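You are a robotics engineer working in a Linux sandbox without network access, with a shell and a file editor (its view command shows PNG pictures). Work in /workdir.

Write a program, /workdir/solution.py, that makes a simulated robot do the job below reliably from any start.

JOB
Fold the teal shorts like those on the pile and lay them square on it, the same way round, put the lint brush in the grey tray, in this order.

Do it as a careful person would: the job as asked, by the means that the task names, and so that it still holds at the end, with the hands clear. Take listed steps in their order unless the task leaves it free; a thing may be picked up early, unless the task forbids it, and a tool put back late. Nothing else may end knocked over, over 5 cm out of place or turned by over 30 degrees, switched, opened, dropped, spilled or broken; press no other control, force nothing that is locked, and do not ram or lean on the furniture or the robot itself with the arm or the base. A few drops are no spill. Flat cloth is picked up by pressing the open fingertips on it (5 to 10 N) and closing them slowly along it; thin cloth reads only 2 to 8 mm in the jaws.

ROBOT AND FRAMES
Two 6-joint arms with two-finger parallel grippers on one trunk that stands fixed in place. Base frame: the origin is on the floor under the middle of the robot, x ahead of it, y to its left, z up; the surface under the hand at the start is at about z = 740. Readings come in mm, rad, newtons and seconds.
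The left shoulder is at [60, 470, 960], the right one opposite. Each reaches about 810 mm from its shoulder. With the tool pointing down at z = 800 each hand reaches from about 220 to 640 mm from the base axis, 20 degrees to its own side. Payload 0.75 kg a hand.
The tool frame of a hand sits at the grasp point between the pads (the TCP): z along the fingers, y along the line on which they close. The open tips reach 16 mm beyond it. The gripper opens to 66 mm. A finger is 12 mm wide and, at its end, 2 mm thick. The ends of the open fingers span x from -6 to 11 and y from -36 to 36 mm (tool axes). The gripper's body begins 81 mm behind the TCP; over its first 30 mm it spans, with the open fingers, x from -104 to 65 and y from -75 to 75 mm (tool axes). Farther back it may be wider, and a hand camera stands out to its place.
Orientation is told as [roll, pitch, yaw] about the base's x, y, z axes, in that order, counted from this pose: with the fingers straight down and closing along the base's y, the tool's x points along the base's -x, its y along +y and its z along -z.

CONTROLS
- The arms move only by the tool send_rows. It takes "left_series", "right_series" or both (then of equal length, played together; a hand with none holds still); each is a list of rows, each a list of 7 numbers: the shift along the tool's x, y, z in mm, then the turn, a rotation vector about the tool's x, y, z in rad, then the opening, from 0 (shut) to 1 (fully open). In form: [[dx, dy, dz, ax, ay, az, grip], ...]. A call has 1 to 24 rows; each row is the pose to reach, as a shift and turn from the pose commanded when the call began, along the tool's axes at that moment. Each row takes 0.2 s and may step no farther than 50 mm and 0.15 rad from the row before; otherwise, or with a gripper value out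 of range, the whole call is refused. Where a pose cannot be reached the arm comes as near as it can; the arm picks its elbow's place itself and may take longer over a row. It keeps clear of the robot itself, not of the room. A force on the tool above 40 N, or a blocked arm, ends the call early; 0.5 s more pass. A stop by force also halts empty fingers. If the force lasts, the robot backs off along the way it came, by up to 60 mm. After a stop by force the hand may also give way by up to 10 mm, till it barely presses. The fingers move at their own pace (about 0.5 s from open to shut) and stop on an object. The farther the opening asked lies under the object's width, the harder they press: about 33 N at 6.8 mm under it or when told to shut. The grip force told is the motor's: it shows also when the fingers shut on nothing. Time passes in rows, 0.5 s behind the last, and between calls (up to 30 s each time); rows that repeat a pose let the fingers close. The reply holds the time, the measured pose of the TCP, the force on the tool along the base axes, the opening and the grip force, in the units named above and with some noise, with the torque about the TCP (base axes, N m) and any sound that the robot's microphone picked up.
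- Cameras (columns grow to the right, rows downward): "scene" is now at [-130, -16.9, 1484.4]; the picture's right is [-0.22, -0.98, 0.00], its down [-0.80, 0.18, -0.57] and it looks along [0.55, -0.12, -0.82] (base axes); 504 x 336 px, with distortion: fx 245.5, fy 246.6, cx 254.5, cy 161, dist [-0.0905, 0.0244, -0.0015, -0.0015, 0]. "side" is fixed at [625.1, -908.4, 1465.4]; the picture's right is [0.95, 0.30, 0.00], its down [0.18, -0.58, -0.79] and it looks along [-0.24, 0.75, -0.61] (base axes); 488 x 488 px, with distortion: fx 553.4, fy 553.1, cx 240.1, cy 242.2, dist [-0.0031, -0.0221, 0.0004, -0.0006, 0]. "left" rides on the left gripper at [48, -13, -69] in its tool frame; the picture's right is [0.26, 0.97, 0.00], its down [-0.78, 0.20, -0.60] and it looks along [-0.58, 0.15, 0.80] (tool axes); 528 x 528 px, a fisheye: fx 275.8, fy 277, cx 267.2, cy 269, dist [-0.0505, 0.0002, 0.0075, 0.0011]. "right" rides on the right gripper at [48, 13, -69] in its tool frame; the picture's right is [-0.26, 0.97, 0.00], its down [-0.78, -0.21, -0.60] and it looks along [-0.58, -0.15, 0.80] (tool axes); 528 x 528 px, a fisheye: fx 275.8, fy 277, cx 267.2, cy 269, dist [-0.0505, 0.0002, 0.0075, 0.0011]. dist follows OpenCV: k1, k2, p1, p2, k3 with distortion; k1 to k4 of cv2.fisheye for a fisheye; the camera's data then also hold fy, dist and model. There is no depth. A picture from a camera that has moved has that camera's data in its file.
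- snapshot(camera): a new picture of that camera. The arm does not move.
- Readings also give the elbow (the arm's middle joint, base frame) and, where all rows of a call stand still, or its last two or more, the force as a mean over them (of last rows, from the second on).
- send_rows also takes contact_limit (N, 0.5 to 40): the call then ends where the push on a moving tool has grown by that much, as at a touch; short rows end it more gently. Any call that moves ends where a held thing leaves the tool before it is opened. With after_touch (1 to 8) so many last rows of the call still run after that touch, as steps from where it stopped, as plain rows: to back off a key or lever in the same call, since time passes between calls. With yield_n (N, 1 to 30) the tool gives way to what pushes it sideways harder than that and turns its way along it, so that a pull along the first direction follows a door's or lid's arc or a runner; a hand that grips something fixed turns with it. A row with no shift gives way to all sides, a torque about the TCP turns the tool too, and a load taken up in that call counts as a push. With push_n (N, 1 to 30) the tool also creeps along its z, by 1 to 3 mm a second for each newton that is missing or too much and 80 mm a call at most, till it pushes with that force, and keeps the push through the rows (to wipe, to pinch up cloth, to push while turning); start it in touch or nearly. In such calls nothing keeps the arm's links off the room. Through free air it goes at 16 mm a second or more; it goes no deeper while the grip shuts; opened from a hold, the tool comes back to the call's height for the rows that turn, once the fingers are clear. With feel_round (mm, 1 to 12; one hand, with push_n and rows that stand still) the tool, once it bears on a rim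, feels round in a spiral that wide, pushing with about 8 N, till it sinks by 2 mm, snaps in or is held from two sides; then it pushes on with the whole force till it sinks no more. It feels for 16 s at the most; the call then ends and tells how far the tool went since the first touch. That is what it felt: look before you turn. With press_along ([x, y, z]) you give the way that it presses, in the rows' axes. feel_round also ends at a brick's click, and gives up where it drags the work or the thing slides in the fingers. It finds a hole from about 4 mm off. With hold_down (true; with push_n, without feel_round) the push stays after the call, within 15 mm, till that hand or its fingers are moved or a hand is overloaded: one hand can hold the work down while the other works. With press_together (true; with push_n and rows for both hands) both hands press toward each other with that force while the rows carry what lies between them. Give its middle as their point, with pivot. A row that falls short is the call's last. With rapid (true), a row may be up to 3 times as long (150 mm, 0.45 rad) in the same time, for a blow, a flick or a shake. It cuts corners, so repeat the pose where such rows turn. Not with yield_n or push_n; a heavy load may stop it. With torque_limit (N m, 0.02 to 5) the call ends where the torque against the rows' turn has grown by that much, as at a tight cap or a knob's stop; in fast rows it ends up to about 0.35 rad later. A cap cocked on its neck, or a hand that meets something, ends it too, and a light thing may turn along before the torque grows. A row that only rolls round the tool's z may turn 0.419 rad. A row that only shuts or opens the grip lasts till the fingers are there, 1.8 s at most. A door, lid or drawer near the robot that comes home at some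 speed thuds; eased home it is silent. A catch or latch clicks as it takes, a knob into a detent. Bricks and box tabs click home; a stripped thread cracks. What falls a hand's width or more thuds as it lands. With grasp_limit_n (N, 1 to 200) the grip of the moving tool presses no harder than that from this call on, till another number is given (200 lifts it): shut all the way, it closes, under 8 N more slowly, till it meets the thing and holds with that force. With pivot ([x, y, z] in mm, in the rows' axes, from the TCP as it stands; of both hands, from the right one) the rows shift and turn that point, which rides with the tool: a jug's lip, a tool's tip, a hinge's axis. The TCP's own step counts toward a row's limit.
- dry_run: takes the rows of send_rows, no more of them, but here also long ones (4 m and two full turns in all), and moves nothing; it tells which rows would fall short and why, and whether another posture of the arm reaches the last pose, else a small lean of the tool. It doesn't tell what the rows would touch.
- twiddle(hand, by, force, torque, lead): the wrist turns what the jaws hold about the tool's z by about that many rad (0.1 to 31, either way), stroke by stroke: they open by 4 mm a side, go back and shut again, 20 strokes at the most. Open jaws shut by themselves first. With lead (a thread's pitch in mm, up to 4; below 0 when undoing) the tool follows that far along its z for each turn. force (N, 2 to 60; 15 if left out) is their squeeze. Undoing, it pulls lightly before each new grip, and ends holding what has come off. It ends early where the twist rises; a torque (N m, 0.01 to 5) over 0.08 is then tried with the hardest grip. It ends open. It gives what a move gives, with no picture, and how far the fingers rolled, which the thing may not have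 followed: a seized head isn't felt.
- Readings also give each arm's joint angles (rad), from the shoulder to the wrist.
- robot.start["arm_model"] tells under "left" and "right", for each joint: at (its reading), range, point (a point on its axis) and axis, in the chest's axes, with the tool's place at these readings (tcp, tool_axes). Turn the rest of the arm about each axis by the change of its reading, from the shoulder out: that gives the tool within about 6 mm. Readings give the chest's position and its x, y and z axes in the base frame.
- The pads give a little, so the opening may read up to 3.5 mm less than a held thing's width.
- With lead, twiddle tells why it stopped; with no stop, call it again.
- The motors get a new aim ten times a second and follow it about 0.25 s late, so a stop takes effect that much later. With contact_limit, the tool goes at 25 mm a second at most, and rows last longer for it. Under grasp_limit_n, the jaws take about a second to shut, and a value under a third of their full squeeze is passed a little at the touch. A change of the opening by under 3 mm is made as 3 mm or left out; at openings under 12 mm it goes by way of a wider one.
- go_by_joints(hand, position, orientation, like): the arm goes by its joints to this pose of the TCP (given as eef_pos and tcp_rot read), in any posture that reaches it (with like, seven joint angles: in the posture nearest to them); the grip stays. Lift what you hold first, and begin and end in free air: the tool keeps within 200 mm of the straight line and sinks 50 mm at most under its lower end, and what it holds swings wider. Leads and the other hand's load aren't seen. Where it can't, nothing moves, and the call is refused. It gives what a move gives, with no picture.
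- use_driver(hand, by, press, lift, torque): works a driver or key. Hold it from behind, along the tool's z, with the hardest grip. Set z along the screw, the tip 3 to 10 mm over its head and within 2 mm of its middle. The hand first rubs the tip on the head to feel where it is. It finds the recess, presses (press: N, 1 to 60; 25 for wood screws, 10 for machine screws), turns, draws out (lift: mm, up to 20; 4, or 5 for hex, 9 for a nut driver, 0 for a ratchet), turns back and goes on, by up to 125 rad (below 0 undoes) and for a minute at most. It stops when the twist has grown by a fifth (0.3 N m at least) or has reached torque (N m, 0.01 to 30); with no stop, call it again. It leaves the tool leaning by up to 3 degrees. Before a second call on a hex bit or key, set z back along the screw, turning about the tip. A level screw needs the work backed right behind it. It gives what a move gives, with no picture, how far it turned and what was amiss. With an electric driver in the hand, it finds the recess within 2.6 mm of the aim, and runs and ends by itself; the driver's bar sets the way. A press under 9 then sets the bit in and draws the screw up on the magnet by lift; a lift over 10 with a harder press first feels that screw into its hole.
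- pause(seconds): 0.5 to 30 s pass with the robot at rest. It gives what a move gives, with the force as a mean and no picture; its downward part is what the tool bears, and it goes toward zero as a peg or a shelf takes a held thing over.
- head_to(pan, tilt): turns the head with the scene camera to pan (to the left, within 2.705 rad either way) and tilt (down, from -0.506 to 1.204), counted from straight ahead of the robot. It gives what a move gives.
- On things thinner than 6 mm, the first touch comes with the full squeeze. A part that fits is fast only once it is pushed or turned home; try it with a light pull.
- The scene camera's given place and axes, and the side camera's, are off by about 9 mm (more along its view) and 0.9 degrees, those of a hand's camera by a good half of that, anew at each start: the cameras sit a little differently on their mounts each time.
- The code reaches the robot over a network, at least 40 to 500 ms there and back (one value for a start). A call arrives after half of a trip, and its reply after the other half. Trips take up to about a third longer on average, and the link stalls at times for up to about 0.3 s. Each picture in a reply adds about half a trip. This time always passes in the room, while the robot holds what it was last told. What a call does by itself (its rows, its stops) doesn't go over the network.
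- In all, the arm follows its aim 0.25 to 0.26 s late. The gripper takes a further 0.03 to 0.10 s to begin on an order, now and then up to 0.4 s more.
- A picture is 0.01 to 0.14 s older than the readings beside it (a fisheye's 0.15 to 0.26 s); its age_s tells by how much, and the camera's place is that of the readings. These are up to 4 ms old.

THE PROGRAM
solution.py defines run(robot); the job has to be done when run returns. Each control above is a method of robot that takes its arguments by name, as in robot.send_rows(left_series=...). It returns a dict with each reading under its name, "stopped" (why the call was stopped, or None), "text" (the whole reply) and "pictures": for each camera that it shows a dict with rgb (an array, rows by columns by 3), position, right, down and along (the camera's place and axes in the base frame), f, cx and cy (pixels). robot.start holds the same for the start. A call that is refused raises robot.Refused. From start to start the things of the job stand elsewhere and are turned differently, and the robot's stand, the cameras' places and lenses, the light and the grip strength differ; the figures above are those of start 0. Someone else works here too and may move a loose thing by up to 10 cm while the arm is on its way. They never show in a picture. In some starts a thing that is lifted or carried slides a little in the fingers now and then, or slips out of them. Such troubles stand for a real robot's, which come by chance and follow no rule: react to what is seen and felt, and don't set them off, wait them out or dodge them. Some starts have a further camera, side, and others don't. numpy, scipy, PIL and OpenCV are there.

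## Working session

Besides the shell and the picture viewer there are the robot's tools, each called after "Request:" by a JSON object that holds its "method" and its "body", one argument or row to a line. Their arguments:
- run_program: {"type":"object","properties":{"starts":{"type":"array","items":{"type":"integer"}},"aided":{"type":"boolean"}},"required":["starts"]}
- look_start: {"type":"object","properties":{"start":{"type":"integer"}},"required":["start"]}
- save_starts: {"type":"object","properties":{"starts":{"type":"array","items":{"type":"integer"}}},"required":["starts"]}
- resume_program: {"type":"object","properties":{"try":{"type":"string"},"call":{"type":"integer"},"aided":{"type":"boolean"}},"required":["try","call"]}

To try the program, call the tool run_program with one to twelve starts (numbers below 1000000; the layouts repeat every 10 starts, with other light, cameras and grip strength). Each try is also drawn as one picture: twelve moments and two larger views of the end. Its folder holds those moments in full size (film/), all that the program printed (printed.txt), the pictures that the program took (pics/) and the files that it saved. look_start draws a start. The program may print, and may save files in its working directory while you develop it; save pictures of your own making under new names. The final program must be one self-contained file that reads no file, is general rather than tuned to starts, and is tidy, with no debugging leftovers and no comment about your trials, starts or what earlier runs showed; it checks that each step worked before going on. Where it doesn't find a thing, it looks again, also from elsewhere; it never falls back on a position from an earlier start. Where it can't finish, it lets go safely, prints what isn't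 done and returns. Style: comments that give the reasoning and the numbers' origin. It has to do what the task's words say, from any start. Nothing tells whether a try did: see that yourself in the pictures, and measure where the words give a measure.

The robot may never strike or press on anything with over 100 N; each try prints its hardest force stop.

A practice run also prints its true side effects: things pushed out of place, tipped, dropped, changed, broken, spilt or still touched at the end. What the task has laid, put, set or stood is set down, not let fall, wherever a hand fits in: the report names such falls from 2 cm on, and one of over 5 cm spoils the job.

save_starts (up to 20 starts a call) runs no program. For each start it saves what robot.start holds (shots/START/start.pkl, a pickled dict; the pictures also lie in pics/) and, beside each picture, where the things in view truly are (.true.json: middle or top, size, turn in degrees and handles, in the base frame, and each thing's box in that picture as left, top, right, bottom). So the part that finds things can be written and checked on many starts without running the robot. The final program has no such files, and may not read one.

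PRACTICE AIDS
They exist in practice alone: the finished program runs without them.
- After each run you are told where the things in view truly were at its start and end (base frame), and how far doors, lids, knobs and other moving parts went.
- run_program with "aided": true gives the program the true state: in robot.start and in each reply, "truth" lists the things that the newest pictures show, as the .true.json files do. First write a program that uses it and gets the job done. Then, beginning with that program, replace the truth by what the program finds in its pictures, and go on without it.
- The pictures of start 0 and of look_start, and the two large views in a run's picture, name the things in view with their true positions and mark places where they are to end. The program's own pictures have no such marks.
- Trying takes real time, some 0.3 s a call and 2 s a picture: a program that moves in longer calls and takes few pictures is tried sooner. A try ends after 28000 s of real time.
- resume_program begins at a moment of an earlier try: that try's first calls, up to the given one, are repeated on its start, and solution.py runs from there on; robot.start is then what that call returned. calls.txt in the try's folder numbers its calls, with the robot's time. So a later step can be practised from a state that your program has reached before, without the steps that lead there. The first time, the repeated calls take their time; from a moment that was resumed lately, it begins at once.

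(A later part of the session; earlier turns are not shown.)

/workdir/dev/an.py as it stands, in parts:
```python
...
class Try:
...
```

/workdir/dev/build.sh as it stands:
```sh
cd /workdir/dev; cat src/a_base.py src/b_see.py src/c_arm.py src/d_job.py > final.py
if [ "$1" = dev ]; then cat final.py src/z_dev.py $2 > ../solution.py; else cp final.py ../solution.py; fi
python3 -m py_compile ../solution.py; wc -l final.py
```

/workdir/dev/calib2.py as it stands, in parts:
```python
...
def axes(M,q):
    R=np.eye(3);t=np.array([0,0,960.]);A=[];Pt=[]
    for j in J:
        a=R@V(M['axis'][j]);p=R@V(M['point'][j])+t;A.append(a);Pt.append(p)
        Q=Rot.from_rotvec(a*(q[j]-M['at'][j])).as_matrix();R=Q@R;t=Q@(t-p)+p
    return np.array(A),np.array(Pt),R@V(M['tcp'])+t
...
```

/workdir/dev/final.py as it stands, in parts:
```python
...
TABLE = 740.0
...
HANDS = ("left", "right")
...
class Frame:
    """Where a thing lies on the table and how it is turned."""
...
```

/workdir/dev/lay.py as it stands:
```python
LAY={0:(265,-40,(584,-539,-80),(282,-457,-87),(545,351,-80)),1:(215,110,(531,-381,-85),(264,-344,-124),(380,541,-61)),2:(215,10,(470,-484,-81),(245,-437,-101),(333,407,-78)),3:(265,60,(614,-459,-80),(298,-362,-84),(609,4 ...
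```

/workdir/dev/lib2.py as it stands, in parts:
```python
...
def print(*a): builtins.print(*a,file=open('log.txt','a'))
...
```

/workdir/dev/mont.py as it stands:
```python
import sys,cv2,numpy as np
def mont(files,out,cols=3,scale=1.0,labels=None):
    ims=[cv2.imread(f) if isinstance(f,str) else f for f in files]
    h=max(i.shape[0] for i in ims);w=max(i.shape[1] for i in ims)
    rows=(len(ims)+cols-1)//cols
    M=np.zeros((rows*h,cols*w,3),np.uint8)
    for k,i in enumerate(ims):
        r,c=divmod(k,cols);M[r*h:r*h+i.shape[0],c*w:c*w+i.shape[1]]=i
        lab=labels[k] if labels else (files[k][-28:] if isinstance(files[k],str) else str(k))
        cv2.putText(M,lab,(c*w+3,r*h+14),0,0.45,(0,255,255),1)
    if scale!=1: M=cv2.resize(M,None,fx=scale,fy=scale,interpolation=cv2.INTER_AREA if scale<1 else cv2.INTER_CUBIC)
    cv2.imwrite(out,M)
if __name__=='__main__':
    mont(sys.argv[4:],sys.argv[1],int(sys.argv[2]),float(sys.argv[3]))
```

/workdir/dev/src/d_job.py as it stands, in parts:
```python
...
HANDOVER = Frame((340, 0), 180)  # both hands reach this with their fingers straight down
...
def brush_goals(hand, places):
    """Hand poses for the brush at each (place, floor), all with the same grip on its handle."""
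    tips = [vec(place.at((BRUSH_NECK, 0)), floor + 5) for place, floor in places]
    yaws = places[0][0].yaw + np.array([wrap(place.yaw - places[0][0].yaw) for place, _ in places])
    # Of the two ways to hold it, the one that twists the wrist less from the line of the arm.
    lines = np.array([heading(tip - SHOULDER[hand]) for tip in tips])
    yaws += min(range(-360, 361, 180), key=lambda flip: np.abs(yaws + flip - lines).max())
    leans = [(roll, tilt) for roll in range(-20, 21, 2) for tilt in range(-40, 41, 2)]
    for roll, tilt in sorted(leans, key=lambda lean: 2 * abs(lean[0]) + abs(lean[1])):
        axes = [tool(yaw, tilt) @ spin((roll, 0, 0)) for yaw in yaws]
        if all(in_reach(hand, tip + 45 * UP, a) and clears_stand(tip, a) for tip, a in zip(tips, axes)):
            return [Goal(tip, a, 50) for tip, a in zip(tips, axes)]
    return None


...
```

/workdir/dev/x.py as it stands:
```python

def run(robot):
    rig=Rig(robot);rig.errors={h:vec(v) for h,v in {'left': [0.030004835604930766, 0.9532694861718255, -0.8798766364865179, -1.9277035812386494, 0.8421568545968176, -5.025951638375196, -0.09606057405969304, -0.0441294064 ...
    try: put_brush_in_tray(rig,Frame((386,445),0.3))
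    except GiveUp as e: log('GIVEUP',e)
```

```bash
cd /workdir/runs; for r in 040 041; do echo == $r; grep -E "^ +\[[0-9.]+\] |^[<>!] " ${r}_start349/log.txt | cut -c1-125 | sed -n 1,38p; done
```

```text
== 040
> put_brush_in_tray  F(386,445,0.3)
< find_brush F(236,-571,-78.0)
< find_tray F(385,446,0.5)
> carry_brush  right F(236,-571,-78.0) F(340,0,180.0) 740.0
> take_brush  right F(236,-571,-78.0) F(340,0,180.0) 740.0
      [238.8] r 13  [ 246.7 -595.2  883.6] e [ 6.6 -4.2  8.6] F [ 0.3 -0.3  3.5] w 51.4 0.1 
      [239.8] r 2  [ 241.  -590.9  826.8] e [1.  0.  1.8] F [ 0.9 -0.2  2.4] w 51.4 0.0 
< find_brush F(233,-569,-77.8)
      [242.1] r 2  [ 235.7 -590.4  775.2] e [-1.4 -1.9  0.2] F [ 1.2 -0.6  2.4] w 51.4 0.0 
< brush_lies_at True
      [245.2] r 6  [ 238.  -588.3  748.2] e [0.9 0.2 3.2] F [-2.9  1.8 24.4] w 50.4 0.0 
      [246.2] r 2  [ 237.8 -588.   748.4] e [-0.2  0.3 -2.9] F [-0.6  0.  11.6] w 50.8 0.0 
      [247.2] r 1  [ 237.2 -587.5  747.5] e [-0.6  0.4 -0.9] F [0.3 0.1 3. ] w 27.6 0.1 
      [248.2] r 2  [ 236.1 -587.   745.2] e [-1.   1.5  0.2] F [-1.6  2.2  7.6] w 27.6 0.0 
      [249.2] r 1  [ 236.5 -587.5  745.2] e [ 0.4 -0.5 -0. ] F [-0.7  1.2 12.3] w 22.0 32.7 
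< take_brush (([ 237.1 -588.5  745. ],[[ 0.2 -0.9 -0.3]
      [250.4] r 3  [ 233.1 -586.2  789.3] e [-4.   2.3 -5.7] F [ 0.4  0.1 -5.6] w 19.2 33.0 
      [251.4] r 2  [ 237.  -588.4  795.7] e [-0.1  0.1  0.7] F [-0.7  0.9 -6.9] w 19.2 33.1 
> set_down  right ([320.   0. 745.],[[-1.   0.   0. ]
      [256.8] r 24  [ 309.  -129.5  792.1] e [  5.6 -11.8  -3. ] F [-4.4 -3.6  2.1] w 19.2 32.5 
      [258.6] r 6  [327.9 -14.2 787. ] e [  7.9 -14.2  -8. ] F [-5.6 -6.3  0.6] w 19.2 32.5 
      [259.6] r 2  [320.5  -0.9 791.6] e [ 0.5 -0.9 -3.4] F [-3.7 -5.   0.4] w 19.2 32.9 
      [260.7] r 2  [321.2   1.4 792.7] e [ 1.2  1.4 -2.3] F [ 2.7  4.1 -1.3] w 19.2 32.9 
      [261.7] r 2  [318.6  -1.6 789.3] e [-1.4 -1.6 -5.7] F [ 5.9  9.7 -4.8] w 19.2 32.8 
      [264.1] r 9  [321.4   2.5 757.3] e [ 1.4  2.5 12.3] F [-2.3 -4.1  3. ] w 19.2 32.8 
      [265.3] r 3  [321.3   3.5 748. ] e [1.3 3.5 3. ] F [1.4 1.8 4.9] w 19.2 33.1 
      [266.4] r 2  [321.4   3.7 747.9] e [1.4 3.7 2.9] F [3.8 3.5 9.2] w 19.2 33.2 
< set_down True
      [267.6] r 2  [320.8   3.  747. ] e [-0.6 -0.8 -0.9] F [1.5 2.6 6.4] w 35.7 0.0 
      [268.8] r 3  [316.4  -5.5 787.5] e [ -4.4  -8.5 -19.5] F [-0.4  0.9 -5. ] w 36.4 0.1 
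< carry_brush None
      [272.6] r 16  [ 281.5 -578.5 1004.8] e [-8.5  9.  -5.2] F [-4.3  2.6 -3.9] w 64.4 0.0 
< find_brush F(334,-10,175.4)
< find_tray F(385,446,0.1)
> carry_brush  left F(334,-10,175.4) F(385,446,180.1) 744.0
> take_brush  left F(334,-10,175.4) F(385,446,180.1) 744.0
      [277.1] l 14  [323.   -4.6 863.8] e [  8.7   3.3 -11.2] F [-6.2 10.6 -1.3] w 51.1 0.0 
      [277.9] l 1  [317.5 -10.9 829.4] e [ 3.2 -3.   4.4] F [ 0.9 -0.4  3.3] w 51.1 0.1 
== 041
> put_brush_in_tray  F(386,445,0.3)
< find_brush F(227,-581,-81.7)
< find_tray F(385,445,0.7)
> carry_brush  right F(227,-581,-81.7) F(340,0,180.0) 740.0
> take_brush  right F(227,-581,-81.7) F(340,0,180.0) 740.0
      [309.8] r 13  [ 234.1 -603.4  883.9] e [ 4.2 -2.5  8.9] F [ 0.3 -0.2  3.5] w 51.1 0.1 
      [310.8] r 2  [ 229.8 -600.5  825.2] e [-0.1  0.4  0.2] F [ 1.  -0.2  2.3] w 51.1 0.0 
< find_brush F(224,-573,-74.6)
      [313.3] r 2  [ 226.3 -591.2  775.2] e [-3.   1.2  0.2] F [-3.7  2.4  2.4] w 51.1 0.0 
      [314.3] r 2  [ 228.9 -592.5  774.2] e [-0.4 -0.1 -0.8] F [-0.4  0.8 -0.5] w 51.1 0.1 
< brush_lies_at True
      [317.4] r 6  [ 231.1 -592.7  751. ] e [ 1.8 -0.3  6. ] F [-5.1  5.3 24.4] w 50.0 0.0 
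      [318.3] r 2  [ 230.9 -592.5  751.5] e [-0.2  0.1 -5.6] F [-2.   0.7  6.5] w 50.4 0.0 
      [319.5] r 1  [ 231.1 -592.9  751.5] e [ 0.2 -0.3  0.1] F [-1.1  0.8  0.7] w 28.3 0.0 
      [320.5] r 2  [ 232.1 -593.6  747.7] e [ 2.8 -1.3  2.7] F [ 2.1  0.4 10.3] w 28.0 0.1 
      [321.5] r 2  [ 232.4 -593.8  747.2] e [ 3.1 -1.4  2.2] F [ 3.7 -0.4 21. ] w 27.6 0.0 
      [322.5] r 2  [ 232.2 -593.7  747.4] e [-0.2  0.1 -2. ] F [ 5.7 -1.1 14.5] w 27.6 0.0 
      [323.6] r 1  [ 232.2 -593.6  747.3] e [ 0.   0.1 -0.1] F [ 6.3 -1.  13.7] w 22.4 32.9 
< take_brush (([ 229.3 -592.4  745. ],[[ 0.3 -0.9 -0.4]
      [324.8] r 3  [ 226.9 -591.1  789.4] e [-2.4  1.2 -5.6] F [ 5.7 -2.5 -7.1] w 19.2 33.3 
      [325.8] r 2  [ 226.1 -590.5  794.6] e [-3.2  1.9 -0.4] F [ 1.8 -0.6 -6.8] w 19.2 33.3 
> set_down  right ([320.   0. 745.],[[-1.  -0.1  0.2]
      [331.2] r 24  [ 292.  -127.5  792.5] e [-9.2 -9.4 -2.5] F [-4.3 -4.5  1.4] w 18.9 32.7 
      [333.0] r 6  [312.8 -13.7 788. ] e [ -7.2 -13.7  -7. ] F [-3.9 -6.9  0.7] w 18.9 32.9 
      [334.0] r 2  [321.7   0.6 794.9] e [ 1.7  0.6 -0.1] F [-3.2 -7.5  1.1] w 18.9 32.8 
      [336.6] r 10  [322.9   3.6 751.3] e [2.9 3.6 6.3] F [-2.5 -4.3  7.4] w 18.9 32.8 
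      [337.7] r 2  [323.6   5.4 750.7] e [3.6 5.4 5.7] F [ 1.1  2.2 13.1] w 18.9 33.3 
      [338.7] r 2  [323.3   5.2 750.8] e [-0.2 -0.2 -5.6] F [4.8 7.4 3.9] w 18.9 33.0 
< set_down True
      [339.7] r 2  [321.5   2.2 748.7] e [-1.9 -3.1 -2.1] F [3.2 3.9 5.1] w 36.0 0.1 
      [340.9] r 3  [317.5  -5.7 791.9] e [ -4.   -7.9 -16.8] F [ 2.   2.7 -5.2] w 36.4 0.0 
< carry_brush None
      [344.7] r 16  [ 278.6 -575.7 1008.5] e [-11.4  11.8  -1.5] F [-3.8  1.5 -2.8] w 64.4 0.1 
< find_brush F(339,-7,-179.7)
< find_tray F(385,445,0.3)
> carry_brush  left F(339,-7,-179.7) F(385,445,-179.7) 744.0
> take_brush  left F(339,-7,-179.7) F(385,445,-179.7) 744.0
      [349.4] l 14  [325.3  -5.2 864. ] e [  6.2   2.1 -11. ] F [-5.6 10.2 -1. ] w 51.1 0.1 
```

```bash
cd /workdir/dev; sed -i 's/for roll in range(-20, 21, 2)/for roll in range(-30, 31, 2)/' src/d_job.py; cp x.py x_349.py; cat >> x.py <<'E'
_fb=find_brush;N=[0]
def find_brush(view):
    N[0]+=1
    return None if N[0]<=4 else _fb(view)
E
sh build.sh dev x.py; python - <<'E'
from an import *
for y in(-350,-470,-590):
  for yaw in(-70,-90,-110,-125):
    o=[]
    for x in range(200,260,10):
        g=brush_goals('right',[(Frame((x,y),yaw),TABLE),(HANDOVER,TABLE)])
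        o.append(None if g is None else int(np.degrees(np.arcsin(abs(g[0].axes[2,1])))))
    print(y,yaw,o)
E
```

```text
1214 final.py
-350 -70 [28, 29, 27, 24, 18, 11]
-350 -90 [26, 19, 16, 10, 6, 0]
-350 -110 [27, 29, 27, 24, 18, 11]
-350 -125 [15, 12, 9, 8, 7, 3]
-470 -70 [28, 29, 27, 24, 18, 11]
-470 -90 [26, 19, 16, 10, 6, 0]
-470 -110 [27, 29, 27, 24, 18, 11]
-470 -125 [15, 12, 9, 8, 7, 3]
-590 -70 [28, 29, 27, 24, 18, 11]
-590 -90 [26, 19, 16, 10, 6, 0]
-590 -110 [27, 29, 27, 24, 18, 11]
-590 -125 [15, 12, 9, 8, 7, 3]
```

Request:
{"method": "resume_program", "body": {
  "try": "039_start349",
  "call": 214,
  "aided": true
}}

```text
start 349: the program ran to its end; ended at 384 s after 62 calls; force stops 0; side effects: none; picture: runs/042_start349/film.png
truly, at the start (base frame, mm): teal shorts middle [453.0, 10.0, 743.0], its own corners (two of the hem, then the upper outer ends) [[215.0, 327.0, 746.0], [215.0, -307.0, 746.0], [694.0, -189.0, 747.0], [694.0, 204.0, 751.0]], the middle of its top edge [695.0, 10.0, 742.0], 100% lying open; lint brush middle [284.0, -496.0, 751.0], turned -77.0 degrees; spare tray top [377.0, 450.0, 744.0], turned -90.0 degrees; folded teal shorts middle [572.0, -498.0, 764.0], turned -78.0 degrees; folded teal shorts middle [565.0, -494.0, 748.0], turned -80.0 degrees; grey tray middle [377.0, 450.0, 754.0], turned -90.0 degrees
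truly, at the end (base frame, mm): teal shorts middle [533.0, -484.0, 781.0], its own corners (two of the hem, then the upper outer ends) [[617.0, -640.0, 773.0], [647.0, -631.0, 773.0], [701.0, -507.0, 775.0], [690.0, -493.0, 798.0]], the middle of its top edge [648.0, -316.0, 781.0], 32% lying open; lint brush middle [391.0, 448.0, 755.0], turned -178.0 degrees; spare tray top [377.0, 450.0, 744.0], turned -90.0 degrees; grey tray middle [377.0, 450.0, 754.0], turned -90.0 degrees; folded teal shorts middle [557.0, -498.0, 764.0], turned -75.0 degrees; folded teal shorts middle [551.0, -495.0, 748.0], turned -77.0 degrees; flow valve middle [60.0, 790.0, 761.0], turned 0.0 degrees; flow valve middle [10.0, 790.0, 761.0], turned 0.0 degrees; valve block middle [10.0, 790.0, 747.0], turned 0.0 degrees
```

```bash
cd /workdir/dev; grep -E "^[<>!] " ../runs/042_start349/log.txt | cut -c1-110 | head -12; python - <<'E'
from an import *
t=Try('042',349)
I=[i for i,q in enumerate(t.sh) if q[0] in HANDS][:2]
mont([cv2.imread(t.fs[i]) for i in I],'/tmp/a.png',2,1,[t.sh[i][0] for i in I])
E
```

```text
> put_brush_in_tray  F(386,445,0.3)
< find_brush None
< find_brush F(222,-571,-74.8)
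< find_tray F(384,445,0.5)
> carry_brush  right F(222,-571,-74.8) F(340,0,180.0) 740.0
> take_brush  right F(222,-571,-74.8) F(340,0,180.0) 740.0
< find_brush F(224,-573,-74.1)
< brush_lies_at True
< take_brush (([ 229.7 -592.   745. ],[[ 0.3 -0.9 -0.4]
> set_down  right ([320.   0. 745.],[[-1.   0.   0. ]
< set_down True
< carry_brush None
```

View /tmp/a.png

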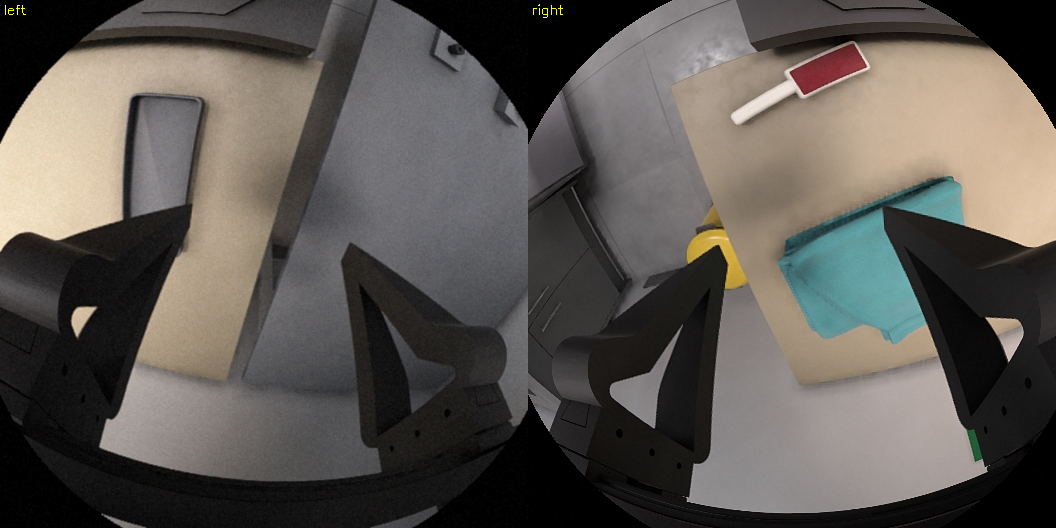

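```bash
cd /workdir/dev; sh build.sh; cp ../solution.py clean_043.py; diff clean_034.py clean_043.py; awk 'length>125' ../solution.py | wc -l; python -m pyflakes ../solution.py 2>&1 | head -5
```

```text
1214 final.py
525a526,529
>     def bears(self, hand):
>         """Whether the hand stands on something; in free air, friction reads under 12 N upwards."""
>         return self.reply[hand + "_contact_force"][2] > 12
> 
580c584
<         """Go, and go again while the soft joints leave a hand short of its goal."""
---
>         """Go, and go again while the soft joints, and not a surface, leave a hand short of its goal."""
583c587
<             if all(length(self.tip(hand) - goal.tip) < within for hand, goal in goals.items()):
---
>             if all(length(self.tip(hand) - goal.tip) < within or self.bears(hand) for hand, goal in goals.items()):
585a590,597
>     def lower(self, hand, tip):
>         """Come down slowly to a place close over a surface. Returns how early the hand met it, if it did."""
>         self.settle({hand: Goal(tip)}, within=3, pace=5)
>         early = self.tip(hand)[2] - tip[2] if self.bears(hand) else 0
>         if early > 0:
>             self.shift([hand], early * UP, least_rows=2)  # takes the pressure off
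>         return early
> 
631c643
<     """Look for a thing; if it is not seen, look again with the hands away and the head turned."""
---
>     """Look for a thing; if it is not seen, look again with the hands away, and from elsewhere."""
637a650,651
>         for hand in HANDS:  # the stand hides the table's near edge from the head, but not from the hands
>             found = found or find(rig.look(hand))
1026,1029c1040,1044
<     # The waistband touches down just beyond the far edge. Coming back and down at 45 degrees lays
<     # the cloth without slack, with the legs under it, and the last pull draws it into place.
<     carry([(over(back), PILE_TOP + height, (40, 20)) for back, height in ((-15, HANG + 10), (15, HANG - 10), (115, 160))], 15)
<     carry([(over(back), PILE_TOP + height, (35, 10)) for back, height in ((195, 80), (245, 30))], 15)
---
>     # The waistband is lowered just beyond the far edge. Coming back and down at 45 degrees lays the
>     # cloth out 40 mm too far forward, with the legs under it. They hang splayed and land with up to
>     # 60 mm of slack, which would swell the crease: the last pull draws them taut and all into place.
>     carry([(over(back), PILE_TOP + height, (40, 20)) for back, height in ((-15, HANG + 10), (-15, HANG - 15), (75, 160))], 15)
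>     carry([(over(back), PILE_TOP + height, (35, 10)) for back, height in ((155, 80), (205, 30))], 15)
1031c1046
<         carry([(over(HANG + 8), PILE_TOP + 16, (35, 10))], 15)
---
>         carry([(over(HANG + 5), PILE_TOP + 16, (35, 10))], 15)
1049c1064
<     leans = [(roll, tilt) for roll in range(-20, 21, 2) for tilt in range(-40, 41, 2)]
---
>     leans = [(roll, tilt) for roll in range(-30, 31, 2) for tilt in range(-40, 41, 2)]
1078c1093,1096
<             rig.settle({hand: take}, pace=10)
---
>             with suppress(Stopped):  # fingertips that stand on the table still grip well
>                 if rig.lower(hand, take.tip):  # a rolled hand meets it with one tip: narrower jaws get deeper
>                     rig.go({hand: Goal(opening=28)})
>                     rig.lower(hand, take.tip)
1093,1095c1111,1113
<     rig.go({hand: Goal(put.tip)}, pace=10)
<     # Friction alone leaves the hand 5 mm short, with a few newtons.
<     if rig.tip(hand)[2] > put.tip[2] + 6 and rig.reply[hand + "_contact_force"][2] > 15:
---
>     # Errors in the height make up to 5 mm, and in a rolled hand the head's edge hangs lower; the rim makes 24.
>     landed_well = rig.lower(hand, put.tip) < 8 + BRUSH_HALF[1] * abs(put.axes[2, 1])
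>     if not landed_well:
1097,1099c1115
<         return False
<     rig.settle({hand: Goal(put.tip)}, within=3)
<     return True
---
>     return landed_well
1
python3.13: No module named pyflakes
```

Request:
{"method": "run_program", "body": {
  "starts": [420,421,422,423,424,425,426,427,428,429,432,439],
  "aided": false
}}

```text
start 420: the program ran to its end; ended at 313 s after 192 calls; force stops 0; side effects: none; picture: runs/043_start420/film.png
truly, at the start (base frame, mm): teal shorts middle [503.0, -40.0, 743.0], its own corners (two of the hem, then the upper outer ends) [[265.0, 277.0, 746.0], [265.0, -357.0, 746.0], [744.0, -239.0, 747.0], [744.0, 154.0, 751.0]], the middle of its top edge [745.0, -40.0, 742.0], 100% lying open; lint brush middle [282.0, -457.0, 751.0], turned -87.0 degrees; spare tray top [545.0, 351.0, 744.0], turned -80.0 degrees; grey tray middle [545.0, 351.0, 754.0], turned -80.0 degrees
truly, at the end (base frame, mm): teal shorts middle [546.0, -518.0, 781.0], its own corners (two of the hem, then the upper outer ends) [[624.0, -660.0, 773.0], [646.0, -675.0, 775.0], [715.0, -536.0, 774.0], [703.0, -551.0, 794.0]], the middle of its top edge [673.0, -359.0, 793.0], 31% lying open; lint brush middle [551.0, 354.0, 755.0], turned -171.0 degrees; spare tray top [545.0, 351.0, 744.0], turned -80.0 degrees; flow valve middle [110.0, 740.0, 761.0], turned 0.0 degrees; folded teal shorts middle [569.0, -536.0, 764.0], turned -79.0 degrees; folded teal shorts middle [562.0, -533.0, 748.0], turned -82.0 degrees; valve block middle [60.0, 740.0, 747.0], turned 0.0 degrees; grey tray middle [545.0, 351.0, 754.0], turned -80.0 degrees

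start 421: the program ran to its end; ended at 302 s after 209 calls; force stops 0; side effects: none; picture: runs/043_start421/film.png
truly, at the start (base frame, mm): teal shorts middle [453.0, 110.0, 743.0], its own corners (two of the hem, then the upper outer ends) [[215.0, 427.0, 746.0], [215.0, -207.0, 746.0], [695.0, -88.0, 747.0], [694.0, 305.0, 751.0]], the middle of its top edge [695.0, 110.0, 742.0], 100% lying open; lint brush middle [264.0, -344.0, 751.0], turned -124.0 degrees; spare tray top [380.0, 541.0, 744.0], turned -61.0 degrees; folded teal shorts middle [531.0, -381.0, 764.0], turned -85.0 degrees; folded teal shorts middle [524.0, -376.0, 748.0], turned -88.0 degrees; grey tray middle [380.0, 541.0, 754.0], turned -61.0 degrees
truly, at the end (base frame, mm): teal shorts middle [505.0, -344.0, 781.0], its own corners (two of the hem, then the upper outer ends) [[588.0, -486.0, 775.0], [620.0, -491.0, 779.0], [668.0, -376.0, 774.0], [665.0, -372.0, 788.0]], the middle of its top edge [630.0, -187.0, 790.0], 31% lying open; lint brush middle [399.0, 550.0, 755.0], turned -151.0 degrees; spare tray top [380.0, 541.0, 744.0], turned -61.0 degrees; grey tray middle [380.0, 541.0, 754.0], turned -61.0 degrees; folded teal shorts middle [526.0, -366.0, 764.0], turned -80.0 degrees; folded teal shorts middle [519.0, -363.0, 748.0], turned -83.0 degrees

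start 422: the program ran to its end; ended at 316 s after 207 calls; force stops 0; side effects: none; picture: runs/043_start422/film.png
truly, at the start (base frame, mm): teal shorts middle [453.0, 10.0, 743.0], its own corners (two of the hem, then the upper outer ends) [[215.0, 327.0, 746.0], [215.0, -307.0, 746.0], [694.0, -189.0, 747.0], [694.0, 204.0, 751.0]], the middle of its top edge [695.0, 10.0, 742.0], 100% lying open; lint brush middle [245.0, -437.0, 751.0], turned -101.0 degrees; spare tray top [333.0, 407.0, 744.0], turned -78.0 degrees; folded teal shorts middle [469.0, -484.0, 764.0], turned -81.0 degrees; folded teal shorts middle [462.0, -480.0, 748.0], turned -84.0 degrees; grey tray middle [333.0, 407.0, 754.0], turned -78.0 degrees
truly, at the end (base frame, mm): teal shorts middle [443.0, -479.0, 781.0], its own corners (two of the hem, then the upper outer ends) [[518.0, -644.0, 760.0], [546.0, -640.0, 775.0], [612.0, -500.0, 776.0], [605.0, -498.0, 791.0]], the middle of its top edge [570.0, -313.0, 789.0], 32% lying open; lint brush middle [335.0, 407.0, 755.0], turned -169.0 degrees; spare tray top [333.0, 407.0, 744.0], turned -78.0 degrees; grey tray middle [333.0, 407.0, 754.0], turned -78.0 degrees; folded teal shorts middle [476.0, -489.0, 764.0], turned -79.0 degrees; folded teal shorts middle [469.0, -486.0, 748.0], turned -81.0 degrees; flow valve middle [60.0, 790.0, 761.0], turned 0.0 degrees; valve block middle [10.0, 790.0, 747.0], turned 0.0 degrees

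start 423: the program ran to its end; ended at 287 s after 188 calls; force stops 0; side effects: none; picture: runs/043_start423/film.png
truly, at the start (base frame, mm): teal shorts middle [503.0, 60.0, 743.0], its own corners (two of the hem, then the upper outer ends) [[265.0, 377.0, 746.0], [265.0, -257.0, 746.0], [744.0, -139.0, 747.0], [744.0, 254.0, 751.0]], the middle of its top edge [745.0, 60.0, 742.0], 100% lying open; lint brush middle [298.0, -362.0, 751.0], turned -84.0 degrees; spare tray top [609.0, 457.0, 744.0], turned -57.0 degrees; grey tray middle [609.0, 457.0, 754.0], turned -57.0 degrees
truly, at the end (base frame, mm): teal shorts middle [583.0, -447.0, 781.0], its own corners (two of the hem, then the upper outer ends) [[649.0, -612.0, 766.0], [698.0, -602.0, 774.0], [752.0, -461.0, 775.0], [745.0, -469.0, 792.0]], the middle of its top edge [706.0, -280.0, 790.0], 32% lying open; lint brush middle [611.0, 455.0, 755.0], turned -147.0 degrees; spare tray top [609.0, 457.0, 744.0], turned -57.0 degrees; flow valve middle [110.0, 840.0, 761.0], turned 0.0 degrees; folded teal shorts middle [605.0, -459.0, 764.0], turned -78.0 degrees; folded teal shorts middle [599.0, -455.0, 748.0], turned -80.0 degrees; grey tray middle [609.0, 457.0, 754.0], turned -57.0 degrees

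start 424: the program ran to its end; ended at 305 s after 175 calls; force stops 0; side effects: none; picture: runs/043_start424/film.png
truly, at the start (base frame, mm): teal shorts middle [453.0, 110.0, 743.0], its own corners (two of the hem, then the upper outer ends) [[215.0, 427.0, 746.0], [215.0, -207.0, 746.0], [694.0, -89.0, 747.0], [694.0, 304.0, 751.0]], the middle of its top edge [695.0, 110.0, 742.0], 100% lying open; lint brush middle [282.0, -419.0, 751.0], turned -90.0 degrees; spare tray top [467.0, 529.0, 744.0], turned -90.0 degrees; grey tray middle [467.0, 529.0, 754.0], turned -90.0 degrees
truly, at the end (base frame, mm): teal shorts middle [533.0, -397.0, 781.0], its own corners (two of the hem, then the upper outer ends) [[633.0, -541.0, 773.0], [661.0, -537.0, 777.0], [699.0, -404.0, 774.0], [692.0, -418.0, 785.0]], the middle of its top edge [645.0, -229.0, 791.0], 32% lying open; lint brush middle [476.0, 528.0, 755.0], turned -179.0 degrees; spare tray top [467.0, 529.0, 744.0], turned -90.0 degrees; grey tray middle [467.0, 529.0, 754.0], turned -90.0 degrees; folded teal shorts middle [553.0, -416.0, 764.0], turned -75.0 degrees; folded teal shorts middle [546.0, -414.0, 748.0], turned -77.0 degrees

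start 425: the program ran to its end; ended at 336 s after 199 calls; force stops 0; side effects: none; picture: runs/043_start425/film.png
truly, at the start (base frame, mm): teal shorts middle [503.0, 60.0, 743.0], its own corners (two of the hem, then the upper outer ends) [[265.0, 377.0, 746.0], [265.0, -257.0, 746.0], [744.0, -139.0, 747.0], [744.0, 254.0, 751.0]], the middle of its top edge [745.0, 60.0, 742.0], 100% lying open; lint brush middle [354.0, -441.0, 751.0], turned -128.0 degrees; spare tray top [560.0, 508.0, 744.0], turned -60.0 degrees; grey tray middle [560.0, 508.0, 754.0], turned -60.0 degrees; folded teal shorts middle [638.0, -439.0, 764.0], turned -78.0 degrees; folded teal shorts middle [631.0, -435.0, 748.0], turned -81.0 degrees
truly, at the end (base frame, mm): teal shorts middle [603.0, -430.0, 781.0], its own corners (two of the hem, then the upper outer ends) [[678.0, -592.0, 766.0], [719.0, -583.0, 778.0], [771.0, -427.0, 774.0], [768.0, -442.0, 784.0]], the middle of its top edge [714.0, -255.0, 791.0], 33% lying open; lint brush middle [567.0, 503.0, 755.0], turned -150.0 degrees; spare tray top [560.0, 508.0, 744.0], turned -60.0 degrees; grey tray middle [560.0, 508.0, 754.0], turned -60.0 degrees; flow valve middle [110.0, 840.0, 761.0], turned 0.0 degrees; flow valve middle [60.0, 840.0, 761.0], turned 0.0 degrees; valve block middle [60.0, 840.0, 747.0], turned 0.0 degrees

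start 426: the program ran to its end; ended at 322 s after 200 calls; force stops 0; side effects: none; picture: runs/043_start426/film.png
truly, at the start (base frame, mm): teal shorts middle [453.0, 60.0, 743.0], its own corners (two of the hem, then the upper outer ends) [[215.0, 377.0, 746.0], [215.0, -257.0, 746.0], [695.0, -138.0, 747.0], [694.0, 255.0, 751.0]], the middle of its top edge [695.0, 60.0, 742.0], 100% lying open; lint brush middle [250.0, -435.0, 751.0], turned -86.0 degrees; spare tray top [540.0, 490.0, 744.0], turned -68.0 degrees
truly, at the end (base frame, mm): teal shorts middle [463.0, -414.0, 781.0], its own corners (two of the hem, then the upper outer ends) [[534.0, -580.0, 774.0], [561.0, -572.0, 775.0], [620.0, -470.0, 774.0], [615.0, -461.0, 790.0]], the middle of its top edge [606.0, -275.0, 785.0], 31% lying open; lint brush middle [549.0, 486.0, 755.0], turned -158.0 degrees; spare tray top [540.0, 490.0, 744.0], turned -68.0 degrees; folded teal shorts middle [484.0, -437.0, 764.0], turned -88.0 degrees; folded teal shorts middle [478.0, -433.0, 748.0], turned -90.0 degrees; grey tray middle [540.0, 490.0, 754.0], turned -68.0 degrees

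start 427: the program ran to its end; ended at 291 s after 194 calls; force stops 0; side effects: none; picture: runs/043_start427/film.png
truly, at the start (base frame, mm): teal shorts middle [503.0, 110.0, 743.0], its own corners (two of the hem, then the upper outer ends) [[265.0, 427.0, 746.0], [265.0, -207.0, 746.0], [744.0, -89.0, 747.0], [744.0, 304.0, 751.0]], the middle of its top edge [745.0, 110.0, 742.0], 100% lying open; lint brush middle [387.0, -326.0, 751.0], turned -112.0 degrees; spare tray top [441.0, 556.0, 744.0], turned -104.0 degrees
truly, at the end (base frame, mm): teal shorts middle [597.0, -375.0, 781.0], its own corners (two of the hem, then the upper outer ends) [[653.0, -562.0, 767.0], [687.0, -547.0, 775.0], [760.0, -413.0, 776.0], [761.0, -401.0, 789.0]], the middle of its top edge [737.0, -219.0, 782.0], 32% lying open; lint brush middle [446.0, 560.0, 755.0], turned 165.0 degrees; spare tray top [441.0, 556.0, 744.0], turned -104.0 degrees; grey tray middle [441.0, 556.0, 754.0], turned -104.0 degrees

start 428: the program ran to its end; ended at 363 s after 207 calls; force stops 0; side effects: none; picture: runs/043_start428/film.png
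truly, at the start (base frame, mm): teal shorts middle [453.0, 110.0, 743.0], its own corners (two of the hem, then the upper outer ends) [[215.0, 427.0, 746.0], [215.0, -207.0, 746.0], [695.0, -88.0, 747.0], [694.0, 305.0, 751.0]], the middle of its top edge [695.0, 110.0, 742.0], 100% lying open; lint brush middle [285.0, -400.0, 751.0], turned -69.0 degrees; spare tray top [408.0, 530.0, 744.0], turned -116.0 degrees; grey tray middle [408.0, 530.0, 754.0], turned -116.0 degrees
truly, at the end (base frame, mm): teal shorts middle [555.0, -348.0, 780.0], its own corners (two of the hem, then the upper outer ends) [[581.0, -529.0, 763.0], [608.0, -531.0, 774.0], [703.0, -421.0, 776.0], [703.0, -417.0, 790.0]], the middle of its top edge [725.0, -228.0, 785.0], 32% lying open; lint brush middle [415.0, 523.0, 755.0], turned 156.0 degrees; spare tray top [408.0, 530.0, 744.0], turned -116.0 degrees; grey tray middle [408.0, 530.0, 754.0], turned -116.0 degrees

start 429: the program ran to its end; ended at 274 s after 192 calls; force stops 0; side effects: none; picture: runs/043_start429/film.png
truly, at the start (base frame, mm): teal shorts middle [453.0, 10.0, 743.0], its own corners (two of the hem, then the upper outer ends) [[215.0, 327.0, 746.0], [215.0, -307.0, 746.0], [694.0, -189.0, 747.0], [694.0, 204.0, 751.0]], the middle of its top edge [695.0, 10.0, 742.0], 100% lying open; lint brush middle [284.0, -496.0, 751.0], turned -77.0 degrees; spare tray top [377.0, 450.0, 744.0], turned -90.0 degrees; grey tray middle [377.0, 450.0, 754.0], turned -90.0 degrees; folded teal shorts middle [572.0, -498.0, 764.0], turned -78.0 degrees; folded teal shorts middle [565.0, -494.0, 748.0], turned -80.0 degrees
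truly, at the end (base frame, mm): teal shorts middle [533.0, -480.0, 781.0], its own corners (two of the hem, then the upper outer ends) [[624.0, -632.0, 773.0], [652.0, -630.0, 781.0], [700.0, -497.0, 776.0], [697.0, -486.0, 791.0]], the middle of its top edge [647.0, -307.0, 783.0], 32% lying open; lint brush middle [398.0, 452.0, 755.0], turned 180.0 degrees; spare tray top [377.0, 450.0, 744.0], turned -90.0 degrees; grey tray middle [377.0, 450.0, 754.0], turned -90.0 degrees; folded teal shorts middle [558.0, -495.0, 764.0], turned -75.0 degrees; folded teal shorts middle [552.0, -493.0, 748.0], turned -77.0 degrees; flow valve middle [60.0, 790.0, 761.0], turned 0.0 degrees; valve block middle [10.0, 790.0, 747.0], turned 0.0 degrees

start 432: the program ran to its end; ended at 351 s after 197 calls; force stops 0; side effects: none; picture: runs/043_start432/film.png
truly, at the start (base frame, mm): teal shorts middle [453.0, 10.0, 743.0], its own corners (two of the hem, then the upper outer ends) [[215.0, 327.0, 746.0], [215.0, -307.0, 746.0], [694.0, -189.0, 747.0], [694.0, 204.0, 751.0]], the middle of its top edge [695.0, 10.0, 742.0], 100% lying open; lint brush middle [245.0, -437.0, 751.0], turned -101.0 degrees; spare tray top [333.0, 407.0, 744.0], turned -78.0 degrees; grey tray middle [333.0, 407.0, 754.0], turned -78.0 degrees; folded teal shorts middle [469.0, -484.0, 764.0], turned -81.0 degrees; folded teal shorts middle [462.0, -480.0, 748.0], turned -84.0 degrees
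truly, at the end (base frame, mm): teal shorts middle [433.0, -477.0, 781.0], its own corners (two of the hem, then the upper outer ends) [[517.0, -627.0, 775.0], [551.0, -625.0, 773.0], [599.0, -486.0, 774.0], [592.0, -504.0, 786.0]], the middle of its top edge [553.0, -312.0, 789.0], 32% lying open; lint brush middle [338.0, 405.0, 755.0], turned -168.0 degrees; spare tray top [333.0, 407.0, 744.0], turned -78.0 degrees; folded teal shorts middle [452.0, -494.0, 764.0], turned -78.0 degrees; grey tray middle [333.0, 407.0, 754.0], turned -78.0 degrees; folded teal shorts middle [445.0, -491.0, 748.0], turned -80.0 degrees; flow valve middle [60.0, 790.0, 761.0], turned 0.0 degrees; valve block middle [10.0, 790.0, 747.0], turned 0.0 degrees

start 439: the program ran to its end; ended at 291 s after 196 calls; force stops 0; side effects: none; picture: runs/043_start439/film.png
truly, at the start (base frame, mm): teal shorts middle [453.0, 10.0, 743.0], its own corners (two of the hem, then the upper outer ends) [[215.0, 327.0, 746.0], [215.0, -307.0, 746.0], [694.0, -189.0, 747.0], [694.0, 204.0, 751.0]], the middle of its top edge [695.0, 10.0, 742.0], 100% lying open; lint brush middle [284.0, -496.0, 751.0], turned -77.0 degrees; spare tray top [377.0, 450.0, 744.0], turned -90.0 degrees; grey tray middle [377.0, 450.0, 754.0], turned -90.0 degrees
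truly, at the end (base frame, mm): teal shorts middle [537.0, -473.0, 781.0], its own corners (two of the hem, then the upper outer ends) [[632.0, -621.0, 773.0], [658.0, -621.0, 778.0], [707.0, -484.0, 774.0], [694.0, -492.0, 792.0]], the middle of its top edge [651.0, -305.0, 792.0], 32% lying open; lint brush middle [389.0, 448.0, 755.0], turned -180.0 degrees; spare tray top [377.0, 450.0, 744.0], turned -90.0 degrees; grey tray middle [377.0, 450.0, 754.0], turned -90.0 degrees; folded teal shorts middle [556.0, -494.0, 764.0], turned -76.0 degrees; folded teal shorts middle [549.0, -492.0, 748.0], turned -79.0 degrees; flow valve middle [10.0, 790.0, 761.0], turned 0.0 degrees; valve block middle [10.0, 790.0, 747.0], turned 0.0 degrees
```

```bash
cd /workdir/dev; cmp ../solution.py clean_043.py && echo same; cat > end043.txt <<'E'
420 546,-518 624,-660 646,-675 715,-536 703,-551 673,-359 551,354,-171 545,351,-80 569,-536,-79
421 505,-344 588,-486 620,-491 668,-376 665,-372 630,-187 399,550,-151 380,541,-61 526,-366,-80
422 443,-479 518,-644 546,-640 612,-500 605,-498 570,-313 335,407,-169 333,407,-78 476,-489,-79
423 583,-447 649,-612 698,-602 752,-461 745,-469 706,-280 611,455,-147 609,457,-57 605,-459,-78
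424 533,-397 633,-541 661,-537 699,-404 692,-418 645,-229 476,528,-179 467,529,-90 553,-416,-75
425 603,-430 678,-592 719,-583 771,-427 768,-442 714,-255 567,503,-150 560,508,-60
426 463,-414 534,-580 561,-572 620,-470 615,-461 606,-275 549,486,-158 540,490,-68 484,-437,-88
427 597,-375 653,-562 687,-547 760,-413 761,-401 737,-219 446,560,165 441,556,-104
428 555,-348 581,-529 608,-531 703,-421 703,-417 725,-228 415,523,156 408,530,-116
429 533,-480 624,-632 652,-630 700,-497 697,-486 647,-307 398,452,180 377,450,-90 558,-495,-75
432 433,-477 517,-627 551,-625 599,-486 592,-504 553,-312 338,405,-168 333,407,-78 452,-494,-78
439 537,-473 632,-621 658,-621 707,-484 694,-492 651,-305 389,448,-180 377,450,-90 556,-494,-76
E
python ev2.py 043; echo printed:; cat ../runs/043_start*/printed.txt; head -3 ../runs/043_start420/calls.txt; grep -il "stop\|left the" ../runs/043_start*/calls.txt; for d in ../runs/043_start*; do echo $d $(ls $d/pics/*_left.png | wc -l) $(ls $d/pics/*_right.png | wc -l); done
```

```text
same
420 Lh,Rh,Rw,Lw,neck (30,-132) (49,-151) (143,-28) (129,-40) (136,154) c [-19.  22.] near -139 | pile off [-13.   0.] 1 | brush room [21. 23.]
421 Lh,Rh,Rw,Lw,neck (40,-129) (71,-139) (138,-35) (136,-30) (134,158) c [-17.  25.] near -131 | pile off [-5. 15.] 5 | brush room [ 7. 26.]
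422 Lh,Rh,Rw,Lw,neck (12,-160) (40,-162) (131,-37) (125,-33) (126,155) c [-30.  16.] near -150 | pile off [ 7. -5.] 2 | brush room [25. 25.]
423 Lh,Rh,Rw,Lw,neck (11,-159) (61,-159) (143,-33) (135,-39) (136,154) c [-19.  16.] near -133 | pile off [-7.  1.] 2 | brush room [27. 24.]
424 Lh,Rh,Rw,Lw,neck (45,-141) (73,-145) (144,-26) (134,-38) (137,157) c [-14.  24.] near -127 | pile off [-15.   2.] 5 | brush room [18. 24.]
425 pile hidden; waist [ -3. -15.] | brush room [24. 19.]
426 Lh,Rh,Rw,Lw,neck (45,-145) (72,-138) (135,-38) (130,-29) (128,158) c [-20.  24.] near -132 | pile off [-16.   1.] 7 | brush room [21. 20.]
427 pile hidden; waist [ 1. 12.] | brush room [23. 20.]
428 pile hidden; waist [0. 4.] | brush room [17. 21.]
429 Lh,Rh,Rw,Lw,neck (28,-149) (56,-155) (137,-39) (137,-27) (135,159) c [-20.  21.] near -139 | pile off [-14.   3.] 3 | brush room [ 6. 25.]
432 Lh,Rh,Rw,Lw,neck (36,-144) (70,-149) (145,-23) (135,-39) (137,157) c [-15.  21.] near -128 | pile off [-17. -10.] 3 | brush room [23. 24.]
439 Lh,Rh,Rw,Lw,neck (43,-142) (68,-148) (149,-27) (134,-31) (138,160) c [-13.  25.] near -127 | pile off [-16.   4.] 2 | brush room [16. 25.]
printed:
1 1.3 s head_to
2 4.4 s send_rows
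3 4.6 s snapshot
../runs/043_start420 8 8
../runs/043_start421 8 10
../runs/043_start422 8 8
../runs/043_start423 8 8
../runs/043_start424 8 8
../runs/043_start425 8 10
../runs/043_start426 8 8
../runs/043_start427 8 10
../runs/043_start428 8 8
../runs/043_start429 8 12
../runs/043_start432 8 8
../runs/043_start439 10 8
```

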